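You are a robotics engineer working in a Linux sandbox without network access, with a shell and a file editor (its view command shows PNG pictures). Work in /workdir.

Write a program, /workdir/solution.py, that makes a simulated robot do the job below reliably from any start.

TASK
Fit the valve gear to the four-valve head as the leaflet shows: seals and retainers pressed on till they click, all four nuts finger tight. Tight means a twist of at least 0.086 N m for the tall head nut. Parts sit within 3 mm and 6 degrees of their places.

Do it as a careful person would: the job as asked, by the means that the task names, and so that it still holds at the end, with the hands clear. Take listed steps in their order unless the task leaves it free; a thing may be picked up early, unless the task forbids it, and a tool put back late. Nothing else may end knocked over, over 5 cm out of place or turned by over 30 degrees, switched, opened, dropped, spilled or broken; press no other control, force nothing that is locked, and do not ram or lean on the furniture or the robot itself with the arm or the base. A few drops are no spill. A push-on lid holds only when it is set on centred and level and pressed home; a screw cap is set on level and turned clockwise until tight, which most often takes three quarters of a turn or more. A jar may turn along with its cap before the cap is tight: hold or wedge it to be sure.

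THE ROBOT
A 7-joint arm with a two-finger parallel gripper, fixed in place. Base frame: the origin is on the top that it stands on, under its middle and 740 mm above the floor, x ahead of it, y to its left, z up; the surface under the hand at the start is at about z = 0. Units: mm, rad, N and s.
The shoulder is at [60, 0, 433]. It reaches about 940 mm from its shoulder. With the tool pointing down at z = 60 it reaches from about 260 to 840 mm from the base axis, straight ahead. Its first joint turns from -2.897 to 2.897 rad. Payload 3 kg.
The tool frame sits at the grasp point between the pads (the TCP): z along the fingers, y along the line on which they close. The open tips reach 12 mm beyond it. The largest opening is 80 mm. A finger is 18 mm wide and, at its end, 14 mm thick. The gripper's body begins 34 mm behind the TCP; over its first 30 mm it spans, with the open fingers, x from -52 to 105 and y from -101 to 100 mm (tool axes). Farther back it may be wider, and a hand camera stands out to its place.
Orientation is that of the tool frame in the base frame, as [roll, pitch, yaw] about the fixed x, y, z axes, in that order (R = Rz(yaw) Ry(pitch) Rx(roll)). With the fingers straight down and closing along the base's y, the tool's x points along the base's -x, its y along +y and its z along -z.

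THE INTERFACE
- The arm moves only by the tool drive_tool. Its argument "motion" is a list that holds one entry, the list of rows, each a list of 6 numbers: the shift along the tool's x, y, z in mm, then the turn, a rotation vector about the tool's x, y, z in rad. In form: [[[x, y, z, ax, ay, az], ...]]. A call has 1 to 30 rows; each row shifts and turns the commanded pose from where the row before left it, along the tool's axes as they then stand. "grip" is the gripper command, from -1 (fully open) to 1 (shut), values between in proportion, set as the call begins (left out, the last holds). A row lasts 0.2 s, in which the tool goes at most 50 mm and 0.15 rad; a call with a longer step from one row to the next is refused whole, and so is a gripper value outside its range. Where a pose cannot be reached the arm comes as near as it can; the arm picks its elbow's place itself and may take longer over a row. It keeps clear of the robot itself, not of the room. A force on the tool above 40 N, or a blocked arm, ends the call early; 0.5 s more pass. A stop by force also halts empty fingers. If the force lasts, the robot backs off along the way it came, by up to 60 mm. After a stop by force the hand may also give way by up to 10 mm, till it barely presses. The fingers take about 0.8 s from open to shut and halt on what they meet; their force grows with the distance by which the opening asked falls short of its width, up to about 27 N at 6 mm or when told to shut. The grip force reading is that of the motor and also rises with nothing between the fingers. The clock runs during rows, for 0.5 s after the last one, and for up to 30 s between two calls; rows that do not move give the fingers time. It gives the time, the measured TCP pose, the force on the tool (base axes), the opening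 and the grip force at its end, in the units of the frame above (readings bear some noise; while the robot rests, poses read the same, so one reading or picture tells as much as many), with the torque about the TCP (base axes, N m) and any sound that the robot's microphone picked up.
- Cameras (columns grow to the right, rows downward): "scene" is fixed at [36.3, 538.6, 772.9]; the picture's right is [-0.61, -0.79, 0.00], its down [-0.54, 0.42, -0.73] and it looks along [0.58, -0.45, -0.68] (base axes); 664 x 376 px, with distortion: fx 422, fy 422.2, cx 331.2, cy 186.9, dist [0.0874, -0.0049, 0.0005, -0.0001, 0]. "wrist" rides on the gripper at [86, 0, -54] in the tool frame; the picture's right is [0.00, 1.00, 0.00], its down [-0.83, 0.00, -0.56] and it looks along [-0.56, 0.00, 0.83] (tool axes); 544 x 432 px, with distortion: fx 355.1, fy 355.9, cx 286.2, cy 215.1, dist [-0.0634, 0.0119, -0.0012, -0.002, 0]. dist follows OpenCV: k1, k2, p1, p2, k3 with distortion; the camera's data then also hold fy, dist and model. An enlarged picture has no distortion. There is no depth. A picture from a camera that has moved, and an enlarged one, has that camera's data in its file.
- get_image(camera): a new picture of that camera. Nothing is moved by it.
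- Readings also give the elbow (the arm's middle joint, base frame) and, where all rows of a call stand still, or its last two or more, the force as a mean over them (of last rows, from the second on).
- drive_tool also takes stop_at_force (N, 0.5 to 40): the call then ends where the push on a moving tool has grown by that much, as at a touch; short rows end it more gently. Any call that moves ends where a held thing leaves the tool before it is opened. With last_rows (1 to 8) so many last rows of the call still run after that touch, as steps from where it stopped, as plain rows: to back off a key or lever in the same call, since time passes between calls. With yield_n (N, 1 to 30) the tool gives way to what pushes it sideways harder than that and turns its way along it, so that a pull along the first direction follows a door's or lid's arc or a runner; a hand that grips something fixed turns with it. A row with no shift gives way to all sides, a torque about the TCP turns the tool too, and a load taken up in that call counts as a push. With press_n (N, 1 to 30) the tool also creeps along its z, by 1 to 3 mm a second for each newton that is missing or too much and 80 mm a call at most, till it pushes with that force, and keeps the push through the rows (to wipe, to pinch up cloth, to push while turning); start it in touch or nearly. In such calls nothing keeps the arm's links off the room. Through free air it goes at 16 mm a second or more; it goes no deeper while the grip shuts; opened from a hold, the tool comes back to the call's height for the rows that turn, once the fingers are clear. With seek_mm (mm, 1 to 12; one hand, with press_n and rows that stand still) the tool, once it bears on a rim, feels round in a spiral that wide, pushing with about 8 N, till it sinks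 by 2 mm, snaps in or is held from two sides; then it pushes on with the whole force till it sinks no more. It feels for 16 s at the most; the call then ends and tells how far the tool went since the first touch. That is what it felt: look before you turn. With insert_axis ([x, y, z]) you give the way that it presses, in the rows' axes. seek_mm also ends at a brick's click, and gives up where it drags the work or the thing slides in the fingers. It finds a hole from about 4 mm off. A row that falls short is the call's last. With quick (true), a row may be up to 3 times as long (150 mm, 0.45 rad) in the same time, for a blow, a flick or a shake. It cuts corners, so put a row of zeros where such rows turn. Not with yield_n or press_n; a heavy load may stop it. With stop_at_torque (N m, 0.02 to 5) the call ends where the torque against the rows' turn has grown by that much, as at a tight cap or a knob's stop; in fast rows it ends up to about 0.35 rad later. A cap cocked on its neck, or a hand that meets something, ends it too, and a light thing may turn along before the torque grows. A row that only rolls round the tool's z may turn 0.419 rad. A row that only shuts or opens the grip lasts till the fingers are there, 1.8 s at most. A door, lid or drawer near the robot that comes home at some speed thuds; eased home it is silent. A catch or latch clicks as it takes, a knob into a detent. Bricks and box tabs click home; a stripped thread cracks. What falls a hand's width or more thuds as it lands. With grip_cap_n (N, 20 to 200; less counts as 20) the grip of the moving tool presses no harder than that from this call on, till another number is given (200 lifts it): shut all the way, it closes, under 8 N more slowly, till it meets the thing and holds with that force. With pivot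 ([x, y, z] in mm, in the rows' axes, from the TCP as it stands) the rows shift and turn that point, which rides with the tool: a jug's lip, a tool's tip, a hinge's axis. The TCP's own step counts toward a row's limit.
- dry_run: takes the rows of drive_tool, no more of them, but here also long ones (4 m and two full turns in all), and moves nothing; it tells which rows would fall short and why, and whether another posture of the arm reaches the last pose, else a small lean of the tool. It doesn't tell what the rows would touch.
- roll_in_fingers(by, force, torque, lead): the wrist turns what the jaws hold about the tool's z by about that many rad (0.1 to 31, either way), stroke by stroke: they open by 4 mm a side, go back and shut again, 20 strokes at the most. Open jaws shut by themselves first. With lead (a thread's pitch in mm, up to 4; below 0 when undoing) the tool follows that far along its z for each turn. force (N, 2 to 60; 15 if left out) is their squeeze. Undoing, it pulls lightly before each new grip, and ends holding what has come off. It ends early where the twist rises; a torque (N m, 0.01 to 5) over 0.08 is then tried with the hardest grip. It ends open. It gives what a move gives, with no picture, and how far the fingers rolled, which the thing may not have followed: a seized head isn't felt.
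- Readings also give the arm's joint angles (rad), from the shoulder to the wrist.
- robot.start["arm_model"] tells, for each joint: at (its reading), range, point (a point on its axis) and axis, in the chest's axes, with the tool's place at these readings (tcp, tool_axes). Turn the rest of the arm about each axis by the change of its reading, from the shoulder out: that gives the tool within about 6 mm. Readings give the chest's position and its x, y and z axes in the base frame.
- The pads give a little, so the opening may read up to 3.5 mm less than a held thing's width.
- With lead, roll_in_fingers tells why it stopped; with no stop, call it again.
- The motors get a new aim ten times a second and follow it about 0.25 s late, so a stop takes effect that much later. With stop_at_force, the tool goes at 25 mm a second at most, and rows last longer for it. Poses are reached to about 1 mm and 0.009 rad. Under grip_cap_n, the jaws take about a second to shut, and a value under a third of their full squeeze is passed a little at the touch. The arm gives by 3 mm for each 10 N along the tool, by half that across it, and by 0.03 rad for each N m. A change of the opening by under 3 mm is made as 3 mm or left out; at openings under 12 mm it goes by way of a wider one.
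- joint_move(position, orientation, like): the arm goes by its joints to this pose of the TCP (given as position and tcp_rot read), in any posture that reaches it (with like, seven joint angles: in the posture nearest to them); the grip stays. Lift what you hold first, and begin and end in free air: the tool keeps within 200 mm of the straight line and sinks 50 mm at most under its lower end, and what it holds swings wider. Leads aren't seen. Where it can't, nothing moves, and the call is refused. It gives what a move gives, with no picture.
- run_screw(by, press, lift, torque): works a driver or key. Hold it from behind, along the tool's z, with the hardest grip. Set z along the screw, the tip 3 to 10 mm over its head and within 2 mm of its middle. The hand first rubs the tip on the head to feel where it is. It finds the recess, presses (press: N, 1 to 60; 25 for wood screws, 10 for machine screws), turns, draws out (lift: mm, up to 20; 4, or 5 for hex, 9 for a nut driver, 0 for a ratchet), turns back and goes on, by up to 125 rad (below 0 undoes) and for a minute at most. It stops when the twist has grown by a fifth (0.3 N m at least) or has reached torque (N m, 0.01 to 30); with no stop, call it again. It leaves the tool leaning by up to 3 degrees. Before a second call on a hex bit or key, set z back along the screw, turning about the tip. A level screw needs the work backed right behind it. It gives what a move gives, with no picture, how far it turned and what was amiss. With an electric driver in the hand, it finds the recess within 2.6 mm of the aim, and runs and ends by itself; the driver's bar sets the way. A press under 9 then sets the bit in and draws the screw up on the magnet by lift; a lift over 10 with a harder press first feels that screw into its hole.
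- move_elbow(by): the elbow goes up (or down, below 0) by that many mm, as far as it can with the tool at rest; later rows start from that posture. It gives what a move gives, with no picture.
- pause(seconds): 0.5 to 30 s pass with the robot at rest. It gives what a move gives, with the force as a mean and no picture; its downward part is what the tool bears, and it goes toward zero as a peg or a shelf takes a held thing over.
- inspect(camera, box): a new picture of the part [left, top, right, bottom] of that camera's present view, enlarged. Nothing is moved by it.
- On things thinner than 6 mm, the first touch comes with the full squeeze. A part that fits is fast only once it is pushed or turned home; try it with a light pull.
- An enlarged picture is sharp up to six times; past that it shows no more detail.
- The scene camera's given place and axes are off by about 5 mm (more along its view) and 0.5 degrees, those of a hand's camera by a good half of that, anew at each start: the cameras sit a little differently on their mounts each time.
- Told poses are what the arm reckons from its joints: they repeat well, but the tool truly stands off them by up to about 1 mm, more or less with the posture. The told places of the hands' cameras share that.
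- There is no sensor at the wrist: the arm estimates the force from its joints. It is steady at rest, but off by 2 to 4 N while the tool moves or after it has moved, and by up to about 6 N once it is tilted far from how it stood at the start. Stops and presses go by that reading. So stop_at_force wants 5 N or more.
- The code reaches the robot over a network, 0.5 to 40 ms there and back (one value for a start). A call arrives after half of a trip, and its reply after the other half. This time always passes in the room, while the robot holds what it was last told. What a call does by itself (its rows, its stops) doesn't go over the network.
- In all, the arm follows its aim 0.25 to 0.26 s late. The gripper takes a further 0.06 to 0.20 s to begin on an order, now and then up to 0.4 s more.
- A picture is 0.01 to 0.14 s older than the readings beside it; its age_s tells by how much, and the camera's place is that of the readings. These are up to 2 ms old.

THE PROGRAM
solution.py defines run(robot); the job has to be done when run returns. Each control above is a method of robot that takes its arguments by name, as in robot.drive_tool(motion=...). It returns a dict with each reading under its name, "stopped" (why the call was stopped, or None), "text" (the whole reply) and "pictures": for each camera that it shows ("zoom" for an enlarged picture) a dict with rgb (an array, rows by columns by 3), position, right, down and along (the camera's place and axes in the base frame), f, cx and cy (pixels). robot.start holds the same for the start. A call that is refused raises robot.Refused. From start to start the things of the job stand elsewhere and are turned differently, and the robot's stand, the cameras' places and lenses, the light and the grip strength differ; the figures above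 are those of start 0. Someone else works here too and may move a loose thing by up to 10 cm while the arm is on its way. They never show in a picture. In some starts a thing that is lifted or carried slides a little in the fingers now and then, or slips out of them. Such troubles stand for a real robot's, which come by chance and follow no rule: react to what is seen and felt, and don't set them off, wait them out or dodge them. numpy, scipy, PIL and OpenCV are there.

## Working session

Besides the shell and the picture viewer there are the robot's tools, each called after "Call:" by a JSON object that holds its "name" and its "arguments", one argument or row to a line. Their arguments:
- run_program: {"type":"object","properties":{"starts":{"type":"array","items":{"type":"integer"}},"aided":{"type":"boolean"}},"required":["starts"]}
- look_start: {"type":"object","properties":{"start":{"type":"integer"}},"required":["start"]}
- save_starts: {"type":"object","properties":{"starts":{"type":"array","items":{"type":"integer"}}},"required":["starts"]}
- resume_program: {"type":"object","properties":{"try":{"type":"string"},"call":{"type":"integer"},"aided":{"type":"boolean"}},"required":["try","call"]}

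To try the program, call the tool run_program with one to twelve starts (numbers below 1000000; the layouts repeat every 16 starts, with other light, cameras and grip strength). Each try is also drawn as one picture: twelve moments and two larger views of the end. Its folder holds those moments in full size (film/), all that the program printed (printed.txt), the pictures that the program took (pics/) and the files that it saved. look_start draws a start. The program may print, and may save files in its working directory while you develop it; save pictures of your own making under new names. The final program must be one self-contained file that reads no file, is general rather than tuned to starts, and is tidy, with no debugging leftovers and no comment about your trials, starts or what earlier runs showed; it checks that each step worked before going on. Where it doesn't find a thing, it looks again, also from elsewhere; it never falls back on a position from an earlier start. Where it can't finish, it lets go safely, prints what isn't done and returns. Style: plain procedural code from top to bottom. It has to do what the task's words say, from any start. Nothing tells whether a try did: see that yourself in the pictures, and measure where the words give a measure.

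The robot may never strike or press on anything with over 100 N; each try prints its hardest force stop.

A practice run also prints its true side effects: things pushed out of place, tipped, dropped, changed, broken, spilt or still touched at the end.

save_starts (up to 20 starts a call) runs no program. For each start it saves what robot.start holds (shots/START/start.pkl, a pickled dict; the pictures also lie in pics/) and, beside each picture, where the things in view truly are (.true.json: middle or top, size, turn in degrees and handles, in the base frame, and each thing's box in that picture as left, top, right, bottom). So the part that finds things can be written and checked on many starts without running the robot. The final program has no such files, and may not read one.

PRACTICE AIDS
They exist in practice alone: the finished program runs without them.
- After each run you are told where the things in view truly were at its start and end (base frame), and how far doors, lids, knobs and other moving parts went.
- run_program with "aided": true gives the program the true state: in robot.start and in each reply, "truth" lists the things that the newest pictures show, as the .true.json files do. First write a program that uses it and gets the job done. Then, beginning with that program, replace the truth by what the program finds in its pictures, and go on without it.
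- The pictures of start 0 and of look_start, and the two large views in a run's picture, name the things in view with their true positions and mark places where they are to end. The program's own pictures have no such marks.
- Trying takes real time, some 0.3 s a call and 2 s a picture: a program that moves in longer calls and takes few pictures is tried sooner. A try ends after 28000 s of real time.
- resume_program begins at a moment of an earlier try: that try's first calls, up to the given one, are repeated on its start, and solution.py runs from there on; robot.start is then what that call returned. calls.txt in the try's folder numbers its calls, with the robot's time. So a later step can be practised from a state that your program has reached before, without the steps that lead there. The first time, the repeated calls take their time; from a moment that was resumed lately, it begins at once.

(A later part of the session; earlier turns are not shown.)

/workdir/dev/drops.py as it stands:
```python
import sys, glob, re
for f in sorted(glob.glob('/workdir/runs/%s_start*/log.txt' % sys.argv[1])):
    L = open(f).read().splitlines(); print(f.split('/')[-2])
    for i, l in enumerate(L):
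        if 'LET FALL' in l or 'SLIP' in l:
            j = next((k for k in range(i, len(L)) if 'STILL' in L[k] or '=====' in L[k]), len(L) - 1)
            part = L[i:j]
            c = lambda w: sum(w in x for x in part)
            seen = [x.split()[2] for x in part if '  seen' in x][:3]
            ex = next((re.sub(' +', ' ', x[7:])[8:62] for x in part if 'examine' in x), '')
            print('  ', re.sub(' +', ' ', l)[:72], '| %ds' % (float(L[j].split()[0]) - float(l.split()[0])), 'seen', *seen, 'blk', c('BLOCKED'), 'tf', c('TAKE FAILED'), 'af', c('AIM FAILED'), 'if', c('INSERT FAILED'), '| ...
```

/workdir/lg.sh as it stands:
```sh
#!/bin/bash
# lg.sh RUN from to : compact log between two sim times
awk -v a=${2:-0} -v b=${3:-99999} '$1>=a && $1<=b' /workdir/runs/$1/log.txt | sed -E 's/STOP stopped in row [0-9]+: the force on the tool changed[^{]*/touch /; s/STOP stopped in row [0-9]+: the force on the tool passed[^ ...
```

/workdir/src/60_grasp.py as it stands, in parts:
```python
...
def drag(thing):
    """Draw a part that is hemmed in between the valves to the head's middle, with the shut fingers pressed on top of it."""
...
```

Call:
{"name": "run_program", "arguments": {
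  "starts": [77,68,92,79,66,73]
}}

```text
start 77: the program ran to its end; ended at 1763 s after 1116 calls; force stops 0; side effects: none; picture: runs/044_start77/film.png
truly, at the start (base frame, mm): valve spring middle [427.0, 64.0, 17.0], turned -105.0 degrees; valve spring middle [759.0, 133.0, 29.0], turned 53.0 degrees; valve spring middle [489.0, 85.0, 29.0], turned -170.0 degrees; valve spring middle [533.0, 82.0, 29.0], turned 74.0 degrees; camshaft middle [460.0, 333.0, 28.0], turned 107.0 degrees; hollow dowel middle [273.0, 71.0, 8.0], turned -72.0 degrees; hollow dowel middle [380.0, 108.0, 20.0], turned -150.0 degrees; rocker carrier middle [122.0, 311.0, 28.0], turned 5.0 degrees; stem seal middle [711.0, 229.0, 18.0], turned 27.0 degrees; spring retainer middle [820.0, 282.0, 18.0], turned -102.0 degrees; stem seal middle [550.0, 310.0, 18.0], turned 170.0 degrees; spring retainer middle [573.0, 386.0, 6.0], turned -70.0 degrees; stem seal middle [612.0, 345.0, 18.0], turned 70.0 degrees; spring retainer middle [775.0, 377.0, 6.0], turned 43.0 degrees; stem seal middle [632.0, 87.0, 18.0], turned 105.0 degrees; spring retainer middle [810.0, 102.0, 18.0], turned -115.0 degrees
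truly, at the end (base frame, mm): valve spring middle [458.0, 225.0, 84.0], turned 0.0 degrees; valve spring middle [524.0, 195.0, 84.0], turned -161.0 degrees; valve spring middle [457.0, 195.0, 84.0], turned 76.0 degrees; valve spring middle [524.0, 225.0, 84.0], turned 169.0 degrees; camshaft middle [460.0, 333.0, 28.0], turned 107.0 degrees; rocker carrier middle [122.0, 311.0, 28.0], turned 5.0 degrees; spring retainer middle [524.0, 195.0, 104.0], turned 67.0 degrees; spring retainer middle [458.0, 195.0, 104.0], turned 68.0 degrees; stem seal middle [458.0, 225.0, 83.0], turned -125.0 degrees; spring retainer middle [458.0, 225.0, 104.0], turned -24.0 degrees; spring retainer middle [524.0, 225.0, 104.0], turned 67.0 degrees; tall head nut middle [269.0, 246.0, 19.0], turned 54.0 degrees; tall head nut middle [210.0, 140.0, 19.0], turned 106.0 degrees; tall head nut middle [195.0, 215.0, 19.0], turned 48.0 degrees; four-valve head middle [491.0, 210.0, 67.0], turned -180.0 degrees; valve gear parts board middle [490.0, 220.0, 13.0], turned 180.0 degrees
[] 1762.9

start 68: the program ran to its end; ended at 2554 s after 1583 calls; force stops 1, the hardest at 40 N; side effects: none; picture: runs/044_start68/film.png
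truly, at the start (base frame, mm): valve spring middle [274.0, -571.0, 29.0], turned 0.0 degrees; valve spring middle [133.0, -749.0, 29.0], turned -51.0 degrees; valve spring middle [395.0, -412.0, 29.0], turned -37.0 degrees; valve spring middle [402.0, -642.0, 29.0], turned -114.0 degrees; camshaft middle [79.0, -293.0, 16.0], turned 2.0 degrees; hollow dowel middle [139.0, -407.0, 20.0], turned -107.0 degrees; hollow dowel middle [348.0, -108.0, 20.0], turned -152.0 degrees; rocker carrier middle [210.0, -175.0, 32.0], turned 90.0 degrees; stem seal middle [222.0, -734.0, 18.0], turned 89.0 degrees; spring retainer middle [433.0, -572.0, 6.0], turned -81.0 degrees; stem seal middle [110.0, -586.0, 6.0], turned -81.0 degrees; spring retainer middle [388.0, -522.0, 18.0], turned -165.0 degrees; stem seal middle [402.0, -748.0, 18.0], turned -136.0 degrees; spring retainer middle [168.0, -668.0, 18.0], turned -19.0 degrees; stem seal middle [365.0, -656.0, 18.0], turned -86.0 degrees; spring retainer middle [150.0, -559.0, 18.0], turned -75.0 degrees
truly, at the end (base frame, mm): valve spring middle [245.0, -407.0, 84.0], turned 163.0 degrees; valve spring middle [246.0, -474.0, 84.0], turned 76.0 degrees; valve spring middle [275.0, -407.0, 84.0], turned 116.0 degrees; valve spring middle [276.0, -474.0, 84.0], turned 33.0 degrees; hollow dowel middle [348.0, -108.0, 20.0], turned -152.0 degrees; rocker carrier middle [210.0, -175.0, 32.0], turned 90.0 degrees; stem seal middle [275.0, -407.0, 83.0], turned -162.0 degrees; spring retainer middle [275.0, -407.0, 104.0], turned -45.0 degrees; stem seal middle [245.0, -407.0, 83.0], turned -160.0 degrees; spring retainer middle [265.0, -451.0, 73.0], turned 24.0 degrees; stem seal middle [246.0, -473.0, 83.0], turned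 -159.0 degrees; spring retainer middle [246.0, -473.0, 104.0], turned 155.0 degrees; stem seal middle [276.0, -473.0, 83.0], turned 88.0 degrees; spring retainer middle [245.0, -407.0, 104.0], turned -169.0 degrees; tall head nut middle [422.0, -294.0, 8.0], turned -86.0 degrees; tall head nut middle [402.0, -134.0, 19.0], turned 171.0 degrees
failed retainer False
[] 2553.9

start 92: the program ran to its end; ended at 2481 s after 1460 calls; force stops 4, the hardest at 50 N; side effects: none; picture: runs/044_start92/film.png
truly, at the start (base frame, mm): valve spring middle [640.0, -392.0, 29.0], turned -12.0 degrees; valve spring middle [662.0, -343.0, 29.0], turned 168.0 degrees; valve spring middle [626.0, -70.0, 11.0], turned -45.0 degrees; valve spring middle [669.0, -469.0, 17.0], turned -89.0 degrees; camshaft middle [239.0, 142.0, 22.0], turned 17.0 degrees; hollow dowel middle [511.0, -62.0, 20.0], turned 133.0 degrees; hollow dowel middle [354.0, 129.0, 20.0], turned -122.0 degrees; rocker carrier middle [237.0, -11.0, 32.0], turned 135.0 degrees; stem seal middle [482.0, 6.0, 18.0], turned -158.0 degrees; spring retainer middle [610.0, -297.0, 18.0], turned 2.0 degrees; spring retainer middle [755.0, -295.0, 18.0], turned -59.0 degrees; stem seal middle [599.0, -217.0, 18.0], turned 14.0 degrees; spring retainer middle [783.0, -356.0, 6.0], turned 130.0 degrees; stem seal middle [558.0, -404.0, 18.0], turned 76.0 degrees; tall head nut middle [553.0, -18.0, 7.0], turned 145.0 degrees; tall head nut middle [375.0, -239.0, 19.0], turned -27.0 degrees
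truly, at the end (base frame, mm): valve spring middle [495.0, -176.0, 84.0], turned 92.0 degrees; valve spring middle [474.0, -197.0, 84.0], turned 89.0 degrees; valve spring middle [427.0, -150.0, 84.0], turned 10.0 degrees; valve spring middle [448.0, -129.0, 84.0], turned 149.0 degrees; camshaft middle [239.0, 142.0, 22.0], turned 17.0 degrees; hollow dowel middle [511.0, -62.0, 20.0], turned 133.0 degrees; hollow dowel middle [354.0, 129.0, 20.0], turned -122.0 degrees; rocker carrier middle [237.0, -11.0, 32.0], turned 135.0 degrees; stem seal middle [448.0, -129.0, 83.0], turned 60.0 degrees; spring retainer middle [427.0, -150.0, 104.0], turned 114.0 degrees; spring retainer middle [474.0, -197.0, 104.0], turned -68.0 degrees; spring retainer middle [465.0, -153.0, 73.0], turned -59.0 degrees; spring retainer middle [448.0, -129.0, 104.0], turned -68.0 degrees; tall head nut middle [553.0, -18.0, 7.0], turned 145.0 degrees; tall head nut middle [375.0, -239.0, 19.0], turned -27.0 degrees; tall head nut middle [329.0, -107.0, 19.0], turned -53.0 degrees
failed retainer False
[] 2480.7

start 79: the program ran to its end; ended at 2156 s after 1411 calls; force stops 1, the hardest at 40 N; side effects: none; picture: runs/044_start79/film.png
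truly, at the start (base frame, mm): valve spring middle [430.0, 150.0, 29.0], turned 58.0 degrees; valve spring middle [588.0, 381.0, 29.0], turned -133.0 degrees; valve spring middle [498.0, 91.0, 11.0], turned 0.0 degrees; valve spring middle [549.0, 103.0, 11.0], turned -179.0 degrees; camshaft middle [325.0, 157.0, 28.0], turned 167.0 degrees; hollow dowel middle [298.0, 282.0, 20.0], turned 26.0 degrees; hollow dowel middle [144.0, 396.0, 20.0], turned -143.0 degrees; rocker carrier middle [225.0, 210.0, 32.0], turned -180.0 degrees; stem seal middle [838.0, 324.0, 18.0], turned -177.0 degrees; spring retainer middle [607.0, 144.0, 18.0], turned -92.0 degrees; stem seal middle [661.0, 318.0, 18.0], turned 48.0 degrees; spring retainer middle [760.0, 428.0, 6.0], turned 46.0 degrees; stem seal middle [860.0, 169.0, 6.0], turned -69.0 degrees; spring retainer middle [620.0, 299.0, 18.0], turned 128.0 degrees; stem seal middle [470.0, 398.0, 18.0], turned -126.0 degrees; spring retainer middle [664.0, 396.0, 18.0], turned 36.0 degrees
truly, at the end (base frame, mm): valve spring middle [458.0, 245.0, 84.0], turned 127.0 degrees; valve spring middle [524.0, 246.0, 84.0], turned -76.0 degrees; valve spring middle [458.0, 276.0, 84.0], turned -150.0 degrees; valve spring middle [524.0, 275.0, 84.0], turned 7.0 degrees; camshaft middle [325.0, 158.0, 28.0], turned 167.0 degrees; hollow dowel middle [298.0, 282.0, 20.0], turned 26.0 degrees; hollow dowel middle [144.0, 396.0, 20.0], turned -143.0 degrees; rocker carrier middle [225.0, 210.0, 32.0], turned -180.0 degrees; spring retainer middle [457.0, 276.0, 104.0], turned 65.0 degrees; spring retainer middle [523.0, 276.0, 104.0], turned -114.0 degrees; spring retainer middle [457.0, 246.0, 104.0], turned -114.0 degrees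; stem seal middle [457.0, 276.0, 83.0], turned -23.0 degrees; spring retainer middle [523.0, 246.0, 104.0], turned -59.0 degrees; tall head nut middle [423.0, 405.0, 19.0], turned -39.0 degrees; tall head nut middle [166.0, 356.0, 19.0], turned 10.0 degrees; tall head nut middle [338.0, 336.0, 19.0], turned 80.0 degrees
[] 2155.7

start 66: the program ran to its end; ended at 1871 s after 1157 calls; force stops 0; side effects: none; picture: runs/044_start66/film.png
truly, at the start (base frame, mm): valve spring middle [730.0, 159.0, 29.0], turned 120.0 degrees; valve spring middle [874.0, 117.0, 29.0], turned -115.0 degrees; valve spring middle [811.0, 372.0, 17.0], turned -117.0 degrees; valve spring middle [678.0, 240.0, 29.0], turned -96.0 degrees; camshaft middle [357.0, 140.0, 28.0], turned -1.0 degrees; hollow dowel middle [259.0, 218.0, 20.0], turned -63.0 degrees; hollow dowel middle [417.0, 342.0, 20.0], turned -123.0 degrees; rocker carrier middle [186.0, 333.0, 27.0], turned 26.0 degrees; stem seal middle [711.0, 378.0, 6.0], turned 45.0 degrees; spring retainer middle [726.0, 116.0, 18.0], turned -87.0 degrees; stem seal middle [668.0, 369.0, 6.0], turned -173.0 degrees; spring retainer middle [776.0, 61.0, 6.0], turned 121.0 degrees; stem seal middle [484.0, 374.0, 6.0], turned 53.0 degrees; spring retainer middle [724.0, 72.0, 10.0], turned 54.0 degrees; stem seal middle [608.0, 345.0, 18.0], turned 34.0 degrees; spring retainer middle [825.0, 169.0, 18.0], turned 27.0 degrees
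truly, at the end (base frame, mm): valve spring middle [508.0, 196.0, 84.0], turned 29.0 degrees; valve spring middle [575.0, 196.0, 84.0], turned -64.0 degrees; valve spring middle [574.0, 226.0, 84.0], turned -79.0 degrees; valve spring middle [509.0, 226.0, 84.0], turned -153.0 degrees; camshaft middle [357.0, 140.0, 28.0], turned -1.0 degrees; hollow dowel middle [259.0, 218.0, 20.0], turned -63.0 degrees; hollow dowel middle [417.0, 342.0, 20.0], turned -123.0 degrees; rocker carrier middle [186.0, 333.0, 27.0], turned 26.0 degrees; spring retainer middle [508.0, 196.0, 104.0], turned -115.0 degrees; spring retainer middle [574.0, 196.0, 104.0], turned -24.0 degrees; spring retainer middle [574.0, 226.0, 104.0], turned 62.0 degrees; spring retainer middle [508.0, 226.0, 104.0], turned 5.0 degrees; tall head nut middle [358.0, 269.0, 19.0], turned -101.0 degrees; tall head nut middle [530.0, 354.0, 19.0], turned 168.0 degrees; tall head nut middle [308.0, 376.0, 7.0], turned -7.0 degrees; four-valve head middle [541.0, 211.0, 67.0], turned -180.0 degrees
[] 1870.5

start 73: the program ran to its end; ended at 2315 s after 1219 calls; force stops 1, the hardest at 40 N; side effects: none; picture: runs/044_start73/film.png
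truly, at the start (base frame, mm): valve spring middle [535.0, -367.0, 17.0], turned 159.0 degrees; valve spring middle [591.0, -69.0, 29.0], turned 173.0 degrees; valve spring middle [794.0, -165.0, 11.0], turned -45.0 degrees; valve spring middle [754.0, -350.0, 29.0], turned 137.0 degrees; camshaft middle [296.0, 179.0, 22.0], turned 33.0 degrees; hollow dowel middle [385.0, -197.0, 20.0], turned 125.0 degrees; hollow dowel middle [510.0, 92.0, 6.0], turned -45.0 degrees; rocker carrier middle [260.0, -40.0, 32.0], turned 12.0 degrees; stem seal middle [471.0, 102.0, 18.0], turned -21.0 degrees; spring retainer middle [344.0, -181.0, 6.0], turned 132.0 degrees; stem seal middle [823.0, -280.0, 18.0], turned -78.0 degrees; spring retainer middle [583.0, -237.0, 18.0], turned -118.0 degrees; stem seal middle [797.0, -302.0, 18.0], turned 129.0 degrees; spring retainer middle [675.0, -107.0, 18.0], turned 173.0 degrees; stem seal middle [599.0, -20.0, 18.0], turned 47.0 degrees; spring retainer middle [620.0, -470.0, 6.0], turned -73.0 degrees
truly, at the end (base frame, mm): valve spring middle [469.0, -100.0, 84.0], turned -46.0 degrees; valve spring middle [448.0, -120.0, 84.0], turned 38.0 degrees; valve spring middle [494.0, -168.0, 84.0], turned 145.0 degrees; valve spring middle [516.0, -148.0, 84.0], turned 54.0 degrees; camshaft middle [292.0, 177.0, 23.0], turned 27.0 degrees; hollow dowel middle [510.0, 92.0, 6.0], turned -45.0 degrees; rocker carrier middle [248.0, -42.0, 32.0], turned 11.0 degrees; spring retainer middle [448.0, -121.0, 104.0], turned -59.0 degrees; stem seal middle [516.0, -147.0, 83.0], turned 25.0 degrees; spring retainer middle [492.0, -105.0, 75.0], turned -63.0 degrees; spring retainer middle [470.0, -100.0, 104.0], turned -67.0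 degrees; spring retainer middle [494.0, -168.0, 104.0], turned 159.0 degrees; tall head nut middle [550.0, -39.0, 19.0], turned 153.0 degrees; tall head nut middle [284.0, 78.0, 19.0], turned -177.0 degrees; tall head nut middle [451.0, 7.0, 19.0], turned -107.0 degrees; four-valve head middle [482.0, -134.0, 67.0], turned 134.0 degrees
failed retainer False
[] 2314.7
```

```bash
cd /workdir
python3 dev/drops.py 044 | sed -E 's/seen[ .0-9]*blk/blk/' | cut -c1-150; grep -hE 'passed its limit' runs/044*/log.txt | sed -E 's/ +/ /g' | cut -c1-130
```

```text
044_start66
    151.4 LET FALL seal [-22.73 0.62] [ 10.27 -14.38] | 164s blk 1 tf 1 af 0 if 0 |  seal 94 0.86 [530.68 225.16 72.65] [ 0.03 -0.41 0. ] 
    505.6 LET FALL seal [38.86 0.34] [ 5.86 -14.66] | 306s blk 0 tf 4 af 1 if 0 |  seal 95 0.87 [535.43 225.34 72.65] [-0.13 -0.45 0. ] 
   1151.4 LET FALL retainer [-30.84 8.05] [ 2.16 -6.95] | 243s blk 0 tf 3 af 0 if 0 |  retainer 88 0.89 [540.56 218.18 72.65] [ 0.14 -0.59 0
   1433.1 LET FALL retainer [10.47 16.17] [-22.53 31.17] | 212s blk 4 tf 0 af 0 if 0 |  retainer 57 0.86 [556.2 184.37 74.4 ] [0. 0.22 0.13] 
   1727.7 LET FALL retainer [38.31 23.23] [5.31 8.23] | 142s blk 0 tf 0 af 0 if 0 |  retainer 93 0.93 [536.45 201.6 72.65] [-0.25 -0.29 0.
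   1769.9 SLIP since 0.8 at [ 8.88 9.81 74.55] | 100s blk 0 tf 0 af 0 if 0 |  retainer 93 0.92 [536.13 202.7 72.65] [-0.39 -0.14 0.
044_start68
    168.5 LET FALL seal [-43.33 43.12] [-10.33 28.12] | 269s blk 0 tf 4 af 0 if 0 |  seal 87 0.84 [ 231.48 -450.52 72.65] [ 0.01 -0.07 0. 
    590.1 LET FALL seal [ 46.55 -13.44] [ 13.55 -28.44] | 110s blk 1 tf 0 af 0 if 0 |  seal 60 0.8 [ 283.68 -439.39 73.15] [-0.35 0.04 -0. ]
    798.2 SLIP since 4.2 at [ 24.55 -44.68 147.17] | 79s blk 0 tf 0 af 0 if 0 |  spring 41 0.82 [ 324.15 -415.12 83.65] [-2.22 -1.43 -
   1047.1 LET FALL retainer [-30.8 17.19] [2.2 2.19] | 164s blk 0 tf 0 af 0 if 0 |  retainer 74 0.48 [ 260.64 -420.48 77.65] [-0.23 0.19 
   1234.2 LET FALL retainer [ 12.45 -42.06] [-20.55 -27.06] | 321s blk 0 tf 0 af 0 if 0 |  retainer 58 0.91 [ 264.06 -435.76 76.79] [0.55 0.34 0
   1683.2 LET FALL retainer [12.41 26.39] [-20.59 11.39] | 870s blk 8 tf 14 af 0 if 0 |  retainer 73 0.87 [ 242.44 -437.74 77.65] [ 0.16 -0.16
044_start73
    142.2 SLIP since 1.9 at [ 180.05 -144.28 31.35] | 239s blk 0 tf 3 af 0 if 0 |  seal 99 0.89 [470.41 102.03 18. ] [ 0.42 -0.64 0. ] 0
    179.7 LET FALL seal [-48.3 4.95] [-15.3 -10.05] | 202s blk 0 tf 3 af 0 if 0 |  seal 94 0.86 [ 514.41 -130.58 72.65] [-0.07 -0.6 0. ]
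    534.4 SLIP since 4.5 at [-157.71 -9.89 58.05] | 47s blk 0 tf 0 af 0 if 0 |  seal 100 0.9 [ 622.04 -241.86 18. ] [ 0.18 -0.66 0. ]
    850.0 LET FALL retainer [-53.65 37.71] [-20.65 22.71] | 176s blk 2 tf 0 af 0 if 0 |  retainer 104 0.84 [ 488.09 -121.74 72.65] [0.13 0.04 
   1056.3 LET FALL retainer [ 9.18 -1.7 ] [-23.82 13.3 ] | 410s blk 9 tf 0 af 0 if 0 |  retainer 76 0.83 [ 506.03 -105.69 72.65] [ 0.1 -0.21 
   2016.2 LET FALL retainer [ 9.53 -7.29] [-23.47 -22.29] | 298s blk 11 tf 0 af 0 if 0 |  retainer 65 0.81 [504.39 -98.03 73.98] [-0.32 -0.28 0
044_start77
    136.1 LET FALL seal [-10.38 11.93] [22.62 -3.07] | 89s blk 0 tf 0 af 0 if 0 |  seal 91 0.85 [467.14 212.21 72.65] [-0.19 -0.14 0. ] 
    321.3 LET FALL seal [ 37.61 -10.76] [ 4.61 -25.76] | 187s blk 3 tf 0 af 0 if 0 |  seal 95 0.87 [485.52 235.99 72.65] [ 0.74 -0.22 0. ] 
   1045.1 LET FALL retainer [-22.04 12.48] [10.96 -2.52] | 239s blk 3 tf 1 af 0 if 0 |  retainer 114 0.9 [505.36 212.76 72.65] [0.74 0.65 0. 
   1310.1 LET FALL retainer [ 17.41 -25.87] [-15.59 -10.87] | 286s blk 1 tf 2 af 1 if 0 |  retainer 71 0.93 [495.43 236.9 74.43] [0.19 0.5 0.14]
   1670.0 LET FALL retainer [40.1 18.5] [7.1 3.5] | 92s blk 0 tf 0 af 0 if 0 |  retainer 88 0.9 [483.51 204.35 72.65] [ 0.28 -0.4 0. 
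044_start79
    76.2 SLIP since 8.1 at [ 27.34 0.79 125.73] | 211s blk 0 tf 2 af 0 if 0 |  seal 56 0.77 [480.29 244.97 73.15] [-0.26 0.62 -0. ] 
    231.5 SLIP since 5.2 at [-171.68 60.77 77.78] | 56s blk 0 tf 0 af 0 if 0 |  seal 99 0.89 [660.35 317.44 18. ] [-1.28 -0.01 -0. ] 
    344.5 LET FALL seal [-11.48 31.11] [21.52 16.11] | 266s blk 2 tf 1 af 0 if 0 |  seal 95 0.86 [510.7 236.6 72.65] [0.24 0.43 0. ] 0
    763.1 LET FALL seal [27.46 20.52] [-5.54 5.52] | 85s blk 0 tf 0 af 0 if 0 |  seal 100 0.89 [493.46 254.48 72.65] [-0.18 0.07 -0. ]
    944.2 SLIP since 4.8 at [-43.96 -65.64 146.43] | 138s blk 0 tf 1 af 0 if 0 |  spring 57 0.94 [548.48 103.08 11.5 ] [-0.56 -0.5 -0. 
   1361.9 LET FALL retainer [-34.33 6.69] [-1.33 -8.31] | 284s blk 0 tf 5 af 0 if 0 |  retainer 89 0.91 [490.4 267.15 72.65] [0.82 0.41 0. ]
   1685.4 LET FALL retainer [ 31.86 -15.2 ] [-1.14 -0.2 ] | 140s blk 0 tf 1 af 0 if 0 |  retainer 98 0.95 [490.64 260.64 72.65] [ 0.65 0.58 -0
   1889.5 LET FALL retainer [ 39.54 -11.05] [ 6.54 -26.05] | 266s blk 4 tf 1 af 0 if 0 |  retainer 84 0.87 [492.28 284.21 72.65] [0.62 0.07 0. 
044_start92
    178.2 LET FALL seal [-42.09 -0.89] [ -9.09 -15.89] | 231s blk 0 tf 3 af 0 if 0 |  seal 101 0.9 [ 479. -156.01 72.65] [-0.33 -0.71 0. ] 
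    482.7 LET FALL seal [ 36.42 -12.78] [ 3.42 -27.78] | 176s blk 3 tf 0 af 0 if 0 |  seal 96 0.88 [ 476.29 -142.42 72.65] [-0.3 -0.26 0. ]
   1076.8 LET FALL retainer [-45.12 -11.29] [-12.12 -26.29] | 121s blk 0 tf 1 af 0 if 0 |  retainer 93 0.93 [ 455.3 -172.73 72.65] [-0.14 -0.26 
   1262.8 LET FALL retainer [ 12.96 -37.93] [-20.04 -22.93] | 312s blk 9 tf 0 af 0 if 0 |  retainer 96 0.94 [ 468.86 -137.55 72.65] [-0.07 0.02 
   2261.0 LET FALL retainer [54.01 3.53] [ 21.01 -11.47] | 219s blk 0 tf 5 af 0 if 0 |  retainer 124 0.92 [ 464.34 -151.64 72.65] [ 0.48 -0.2
2344.1 ! p [ 260.2 -449.1 96.6] F [-1.3 1.5 0.2] gap 24.7 STOP stopped in row 5: the force on the tool passed its limit at 40 N (t
1172.4 ! p [ 504.8 -113.2 91.7] F [ 2.6 0.5 -1.2] gap 0.0 STOP stopped in row 7: the force on the tool passed its limit at 40 N (t
1454.8 ! p [494.1 264.1 90.6] F [-1.7 2.2 1.5] gap 17.7 STOP stopped in row 7: the force on the tool passed its limit at 40 N (the
1857.2 ! p [ 474.6 -148.2 91.6] F [-0.5 -0.9 -0.5] gap 0.2 STOP stopped in row 7: the force on the tool passed its limit at 40 N (
2078.6 ! p [ 469.1 -152.8 91.1] F [-2.5 -0.9 0.3] gap 0.0 STOP stopped in row 1: the force on the tool passed its limit at 50 N (t
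2444.1 ! p [ 470.8 -156. 91.1] F [-1.5 -0.3 0. ] gap 0.0 STOP stopped in row 4: the force on the tool passed its limit at 40 N (th
2477.0 ! p [ 464.9 -164.2 91.6] F [-1.5 -0.3 -0.6] gap 0.7 STOP stopped in row 4: the force on the tool passed its limit at 41 N (
```

```bash
cd /workdir; for s in 68 92 73; do echo "-- $s"; T=$(grep 'LET FALL' runs/044_start$s/log.txt | tail -1 | awk '{print $1}'); ./lg.sh 044_start$s 0 99999 140 | grep -E 'LET|drag|on top|shove|40N' | cut -c1-125 | awk '{print}' | head -34; done
```

```text
-- 68
 168.5 LET FALL seal [-43.33 43.12] [-10.33 28.12]
 223.6 drag 2.0 9 -10 29 [ -8.97 16.47 89.57 23.49 178.46 0. ] [ 4. 12. 12. 1.]
 241.0 on top [0.24 0.27 1.18] 1.4
 245.6 dragged [-0.03 0.06 71.48] 0.7
 269.5 drag 0.0 9 0 18 [ -0.53 18.01 90.53 68.88 166.3 0. ] [ 0. 0. 12. 1.]
 285.0 on top [-0.82 1.04 0.12] 0.7
 288.9 dragged [-0.5 -1.57 74.42] 7.4
 590.1 LET FALL seal [ 46.55 -13.44] [ 13.55 -28.44]
 599.3 drag 0.0 9 1 -23 [ 0.63 -22.57 90.53 -0. 180. -0. ] [ 0. 0. 12. 1.]
 617.8 on top [-0.41 -0.64 0.02] 1.7
 621.6 dragged [-0.61 -0.32 75.52] 12.5
1047.1 LET FALL retainer [-30.8 17.19] [2.2 2.19]
1234.2 LET FALL retainer [ 12.45 -42.06] [-20.55 -27.06]
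1683.2 LET FALL retainer [12.41 26.39] [-20.59 11.39]
1754.6 drag 0.0 9 3 18 [ 3.32 17.57 99.58 23.49 178.46 0. ] [ 0. -0. 12. 1.]
1774.2 on top [-0.36 -0.18 -0.63] 2.4
1778.0 dragged [-0.23 0.45 76.77] 7.7
1808.1 drag 0.0 9 3 10 [ 3.39 10.37 99.72 -23.49 178.46 -0. ] [-0. 0. 12. 1.]
1831.7 on top [ 0.15 0.04 -0.57] 2.1
1834.7 dragged [-0.45 -0.27 77.93] 6.6
1845.7 drag 1.5 1 -11 12 [ 0.64 11.98 89.47 127.28 127.28 0. ] [ 0. -12. 12. 1.]
1862.2 on top [-0.04 -0.11 1.18] 1.1
1863.7 dragged [-11.47 12.03 73.08] 2.3
1869.5 drag 2.4 1 -11 12 [ 0.7 11.93 89.47 -127.28 127.28 -0. ] [-0. 12. 12. 1.]
1897.8 on top [ 0.3 -0.17 1.18] 2.5
1899.4 dragged [-11.47 11.73 73.18] 4.0
1905.3 drag 2.0 1 -11 12 [ -4.4 1.91 89.47 -23.49 178.46 -0. ] [ 4. 12. 12. 1.]
1933.5 on top [-0.33 -0.19 1.18] 1.2
1934.9 dragged [-11.76 12.79 73.08] 2.8
1969.0 drag 1.5 1 -12 12 [ 0.26 12.35 89.47 127.28 127.28 0. ] [ 0. -12. 12. 1.]
1985.9 on top [-0.18 0.07 1.28] 2.2
1987.3 dragged [-11.87 12.53 73.18] 3.5
1992.2 drag 2.4 1 -11 12 [ 0.74 12.16 89.47 -127.28 127.28 -0. ] [ 0. 12. 12. 1.]
2014.6 on top [0.23 0.29 1.48] 2.3
-- 92
 178.2 LET FALL seal [-42.09 -0.89] [ -9.09 -15.89]
 240.2 drag 0.5 9 -9 -18 [ -6.6 -14.61 89.57 -173.87 46.59 -0. ] [ 0. 4. 12. 1.]
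 263.1 on top [0.1 0.1 0.58] 1.1
 266.9 dragged [-0.01 -1.62 72.78] 4.4
 292.2 shove (array([ 7.5 , 12.99, 0. ]), array([ 497.61, -198.43, 75.23, 84.99, -147.21, -22.25]))
 482.7 LET FALL seal [ 36.42 -12.78] [ 3.42 -27.78]
 492.6 drag 0.0 9 3 -25 [ 2.71 -25.37 89.56 -178.46 23.49 -0. ] [ 0. -0. 12. 1.]
 511.5 on top [-0.09 0.02 2.28] 1.4
 514.6 dragged [ 2.58 -25.25 74.28] 1.8
 519.6 drag 0.0 9 3 -25 [ 2.81 -25.25 89.56 23.49 178.46 0. ] [-0. 0. 12. 1.]
 543.5 on top [ 0.55 -0.16 2.38] 1.2
 546.4 dragged [ 0.68 -24.75 73.98] 5.7
 554.2 drag 1.0 9 3 -26 [ -0.98 -18.77 89.56 -173.87 -46.59 -0. ] [ 0. 8. 12. 1.]
 573.5 on top [ 0.55 -0.39 0.98] 1.6
 578.1 dragged [-1.55 -0.48 72.98] 4.0
1076.8 LET FALL retainer [-45.12 -11.29] [-12.12 -26.29]
1262.8 LET FALL retainer [ 12.96 -37.93] [-20.04 -22.93]
1275.9 drag 3.1 9 12 -24 [ 4. -11.57 90. 180. 0. 0. ] [ 8. 12. 12. 1.]
1294.0 on top [ 0.23 -0.1 0.55] 1.4
1296.2 dragged [ 9.22 -23.23 72.35] 3.4
1301.4 drag 3.1 9 11 -24 [ 3.03 -11.69 90. -0. 180. -0. ] [ -8. -12. 12. 1.]
1326.3 on top [ 0.66 -0.71 0.55] 1.9
1328.2 dragged [ 9.85 -23.87 72.45] 4.5
1335.6 drag 6.1 9 11 -24 [ 2.78 -12.32 90. 180. 0. 0. ] [ 8. 12. 12. 1.]
1357.1 on top [-0.46 -0.07 0.55] 1.3
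1358.9 dragged [ 10.7 -24.02 72.55] 4.1
1364.1 drag 6.1 9 10 -24 [ 2.08 -12.12 90. 180. 0. 0. ] [ 8. 12. 12. 1.]
1381.6 on top [-0.52 0.06 0.95] 1.7
1383.7 dragged [ 5.4 -24.36 72.55] 3.4
1388.9 drag 2.8 9 9 -24 [ 3.58 -14.02 90. 23.49 178.46 -0. ] [-8. -8. 12. 1.]
1413.2 on top [ 0.71 -0.84 0.55] 3.2
1415.4 dragged [ 4.46 -24. 72.55] 4.5
1422.4 drag 1.0 9 9 -24 [ 5.02 -17.3 90. 173.87 46.59 0. ] [ 0. 8. 12. 1.]
1441.6 on top [-0.38 0.42 0.35] 1.3
-- 73
 179.7 LET FALL seal [-48.3 4.95] [-15.3 -10.05]
 241.4 drag 0.0 9 -15 -10 [ -14.75 -9.99 89.56 -180. -0. 0. ] [-0. -0. 12. 1.]
 253.5 on top [ 0.21 -0.4 1.38] 2.7
 257.3 dragged [-0.67 -2.18 73.28] 6.8
 275.4 drag 0.0 9 -2 -3 [ -2.12 -2.52 89.57 -173.87 46.59 0. ] [ 0. 0. 12. 1.]
 295.3 on top [ 0.23 -0.02 1.28] 3.6
 298.4 dragged [-0.74 -1.68 73.28] 3.1
 850.0 LET FALL retainer [-53.65 37.71] [-20.65 22.71]
 862.6 drag 1.5 6 9 1 [ 6.01 -2.01 89.33 137.25 105.32 7.91] [ 4. -0. 12. 1.]
 877.6 on top [-0.25 -1.02 2.22] 3.8
 879.8 dragged [ 6.39 1.73 74.12] 1.9
 885.0 drag 3.7 9 8 1 [ 2.28 2.55 91.29 167.81 44.96 -25.36] [ 8. 4. 12. 1.]
 906.0 on top [ 0.33 -0.26 1.75] 0.8
 909.0 dragged [-0.93 1.39 74.05] 2.9
1056.3 LET FALL retainer [ 9.18 -1.7 ] [-23.82 13.3 ]
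1069.6 drag 1.4 9 7 -23 [ 3.29 -18.8 90. 180. -0. 0. ] [ 4. 4. 12. 1.]
1087.9 on top [-0.14 0.35 0.95] 0.8
1090.0 dragged [ 4.73 -22.87 72.75] 3.8
1095.2 drag 1.4 9 5 -24 [ 1.21 -19.51 90. 0. 180. -0. ] [-4. -4. 12. 1.]
1119.9 on top [-0.01 0.21 0.85] 1.9
1121.8 dragged [ 4.17 -23.72 72.85] 1.6
1130.3 drag 1.0 9 4 -24 [ 0.13 -17.18 90. 173.87 46.59 0. ] [-0. 8. 12. 1.]
1148.6 on top [-0.04 -0.28 1.05] 1.3
1150.8 dragged [ 1.55 -24.45 72.75] 4.6
1155.9 drag 1.0 9 3 -24 [ 3.33 -15.96 90. 180. -0. 0. ] [ 0. 8. 12. 1.]
1172.4 ! p [ 504.8 -113.2 91.7] F [ 2.6 0.5 -1.2] gap 0.0 40N 
1174.3 on top [0.79 0.14 1.05] 2.9
1177.0 dragged [ 0.03 -22.49 72.95] 1.5
1182.3 drag 0.5 9 2 -22 [ 1.8 -18.45 90. 0. 180. -0. ] [ 0. -4. 12. 1.]
1205.5 on top [0.35 0.35 0.85] 2.0
1208.1 dragged [ 0.31 -23.01 72.75] 2.4
1216.6 drag 1.0 9 1 -23 [ -3.28 -16.03 90. 173.87 46.59 0. ] [ 0. 8. 12. 1.]
1236.8 on top [ 1.06 -0.16 1.05] 2.2
1239.2 dragged [ -0.85 -23.17 72.95] 3.7
```

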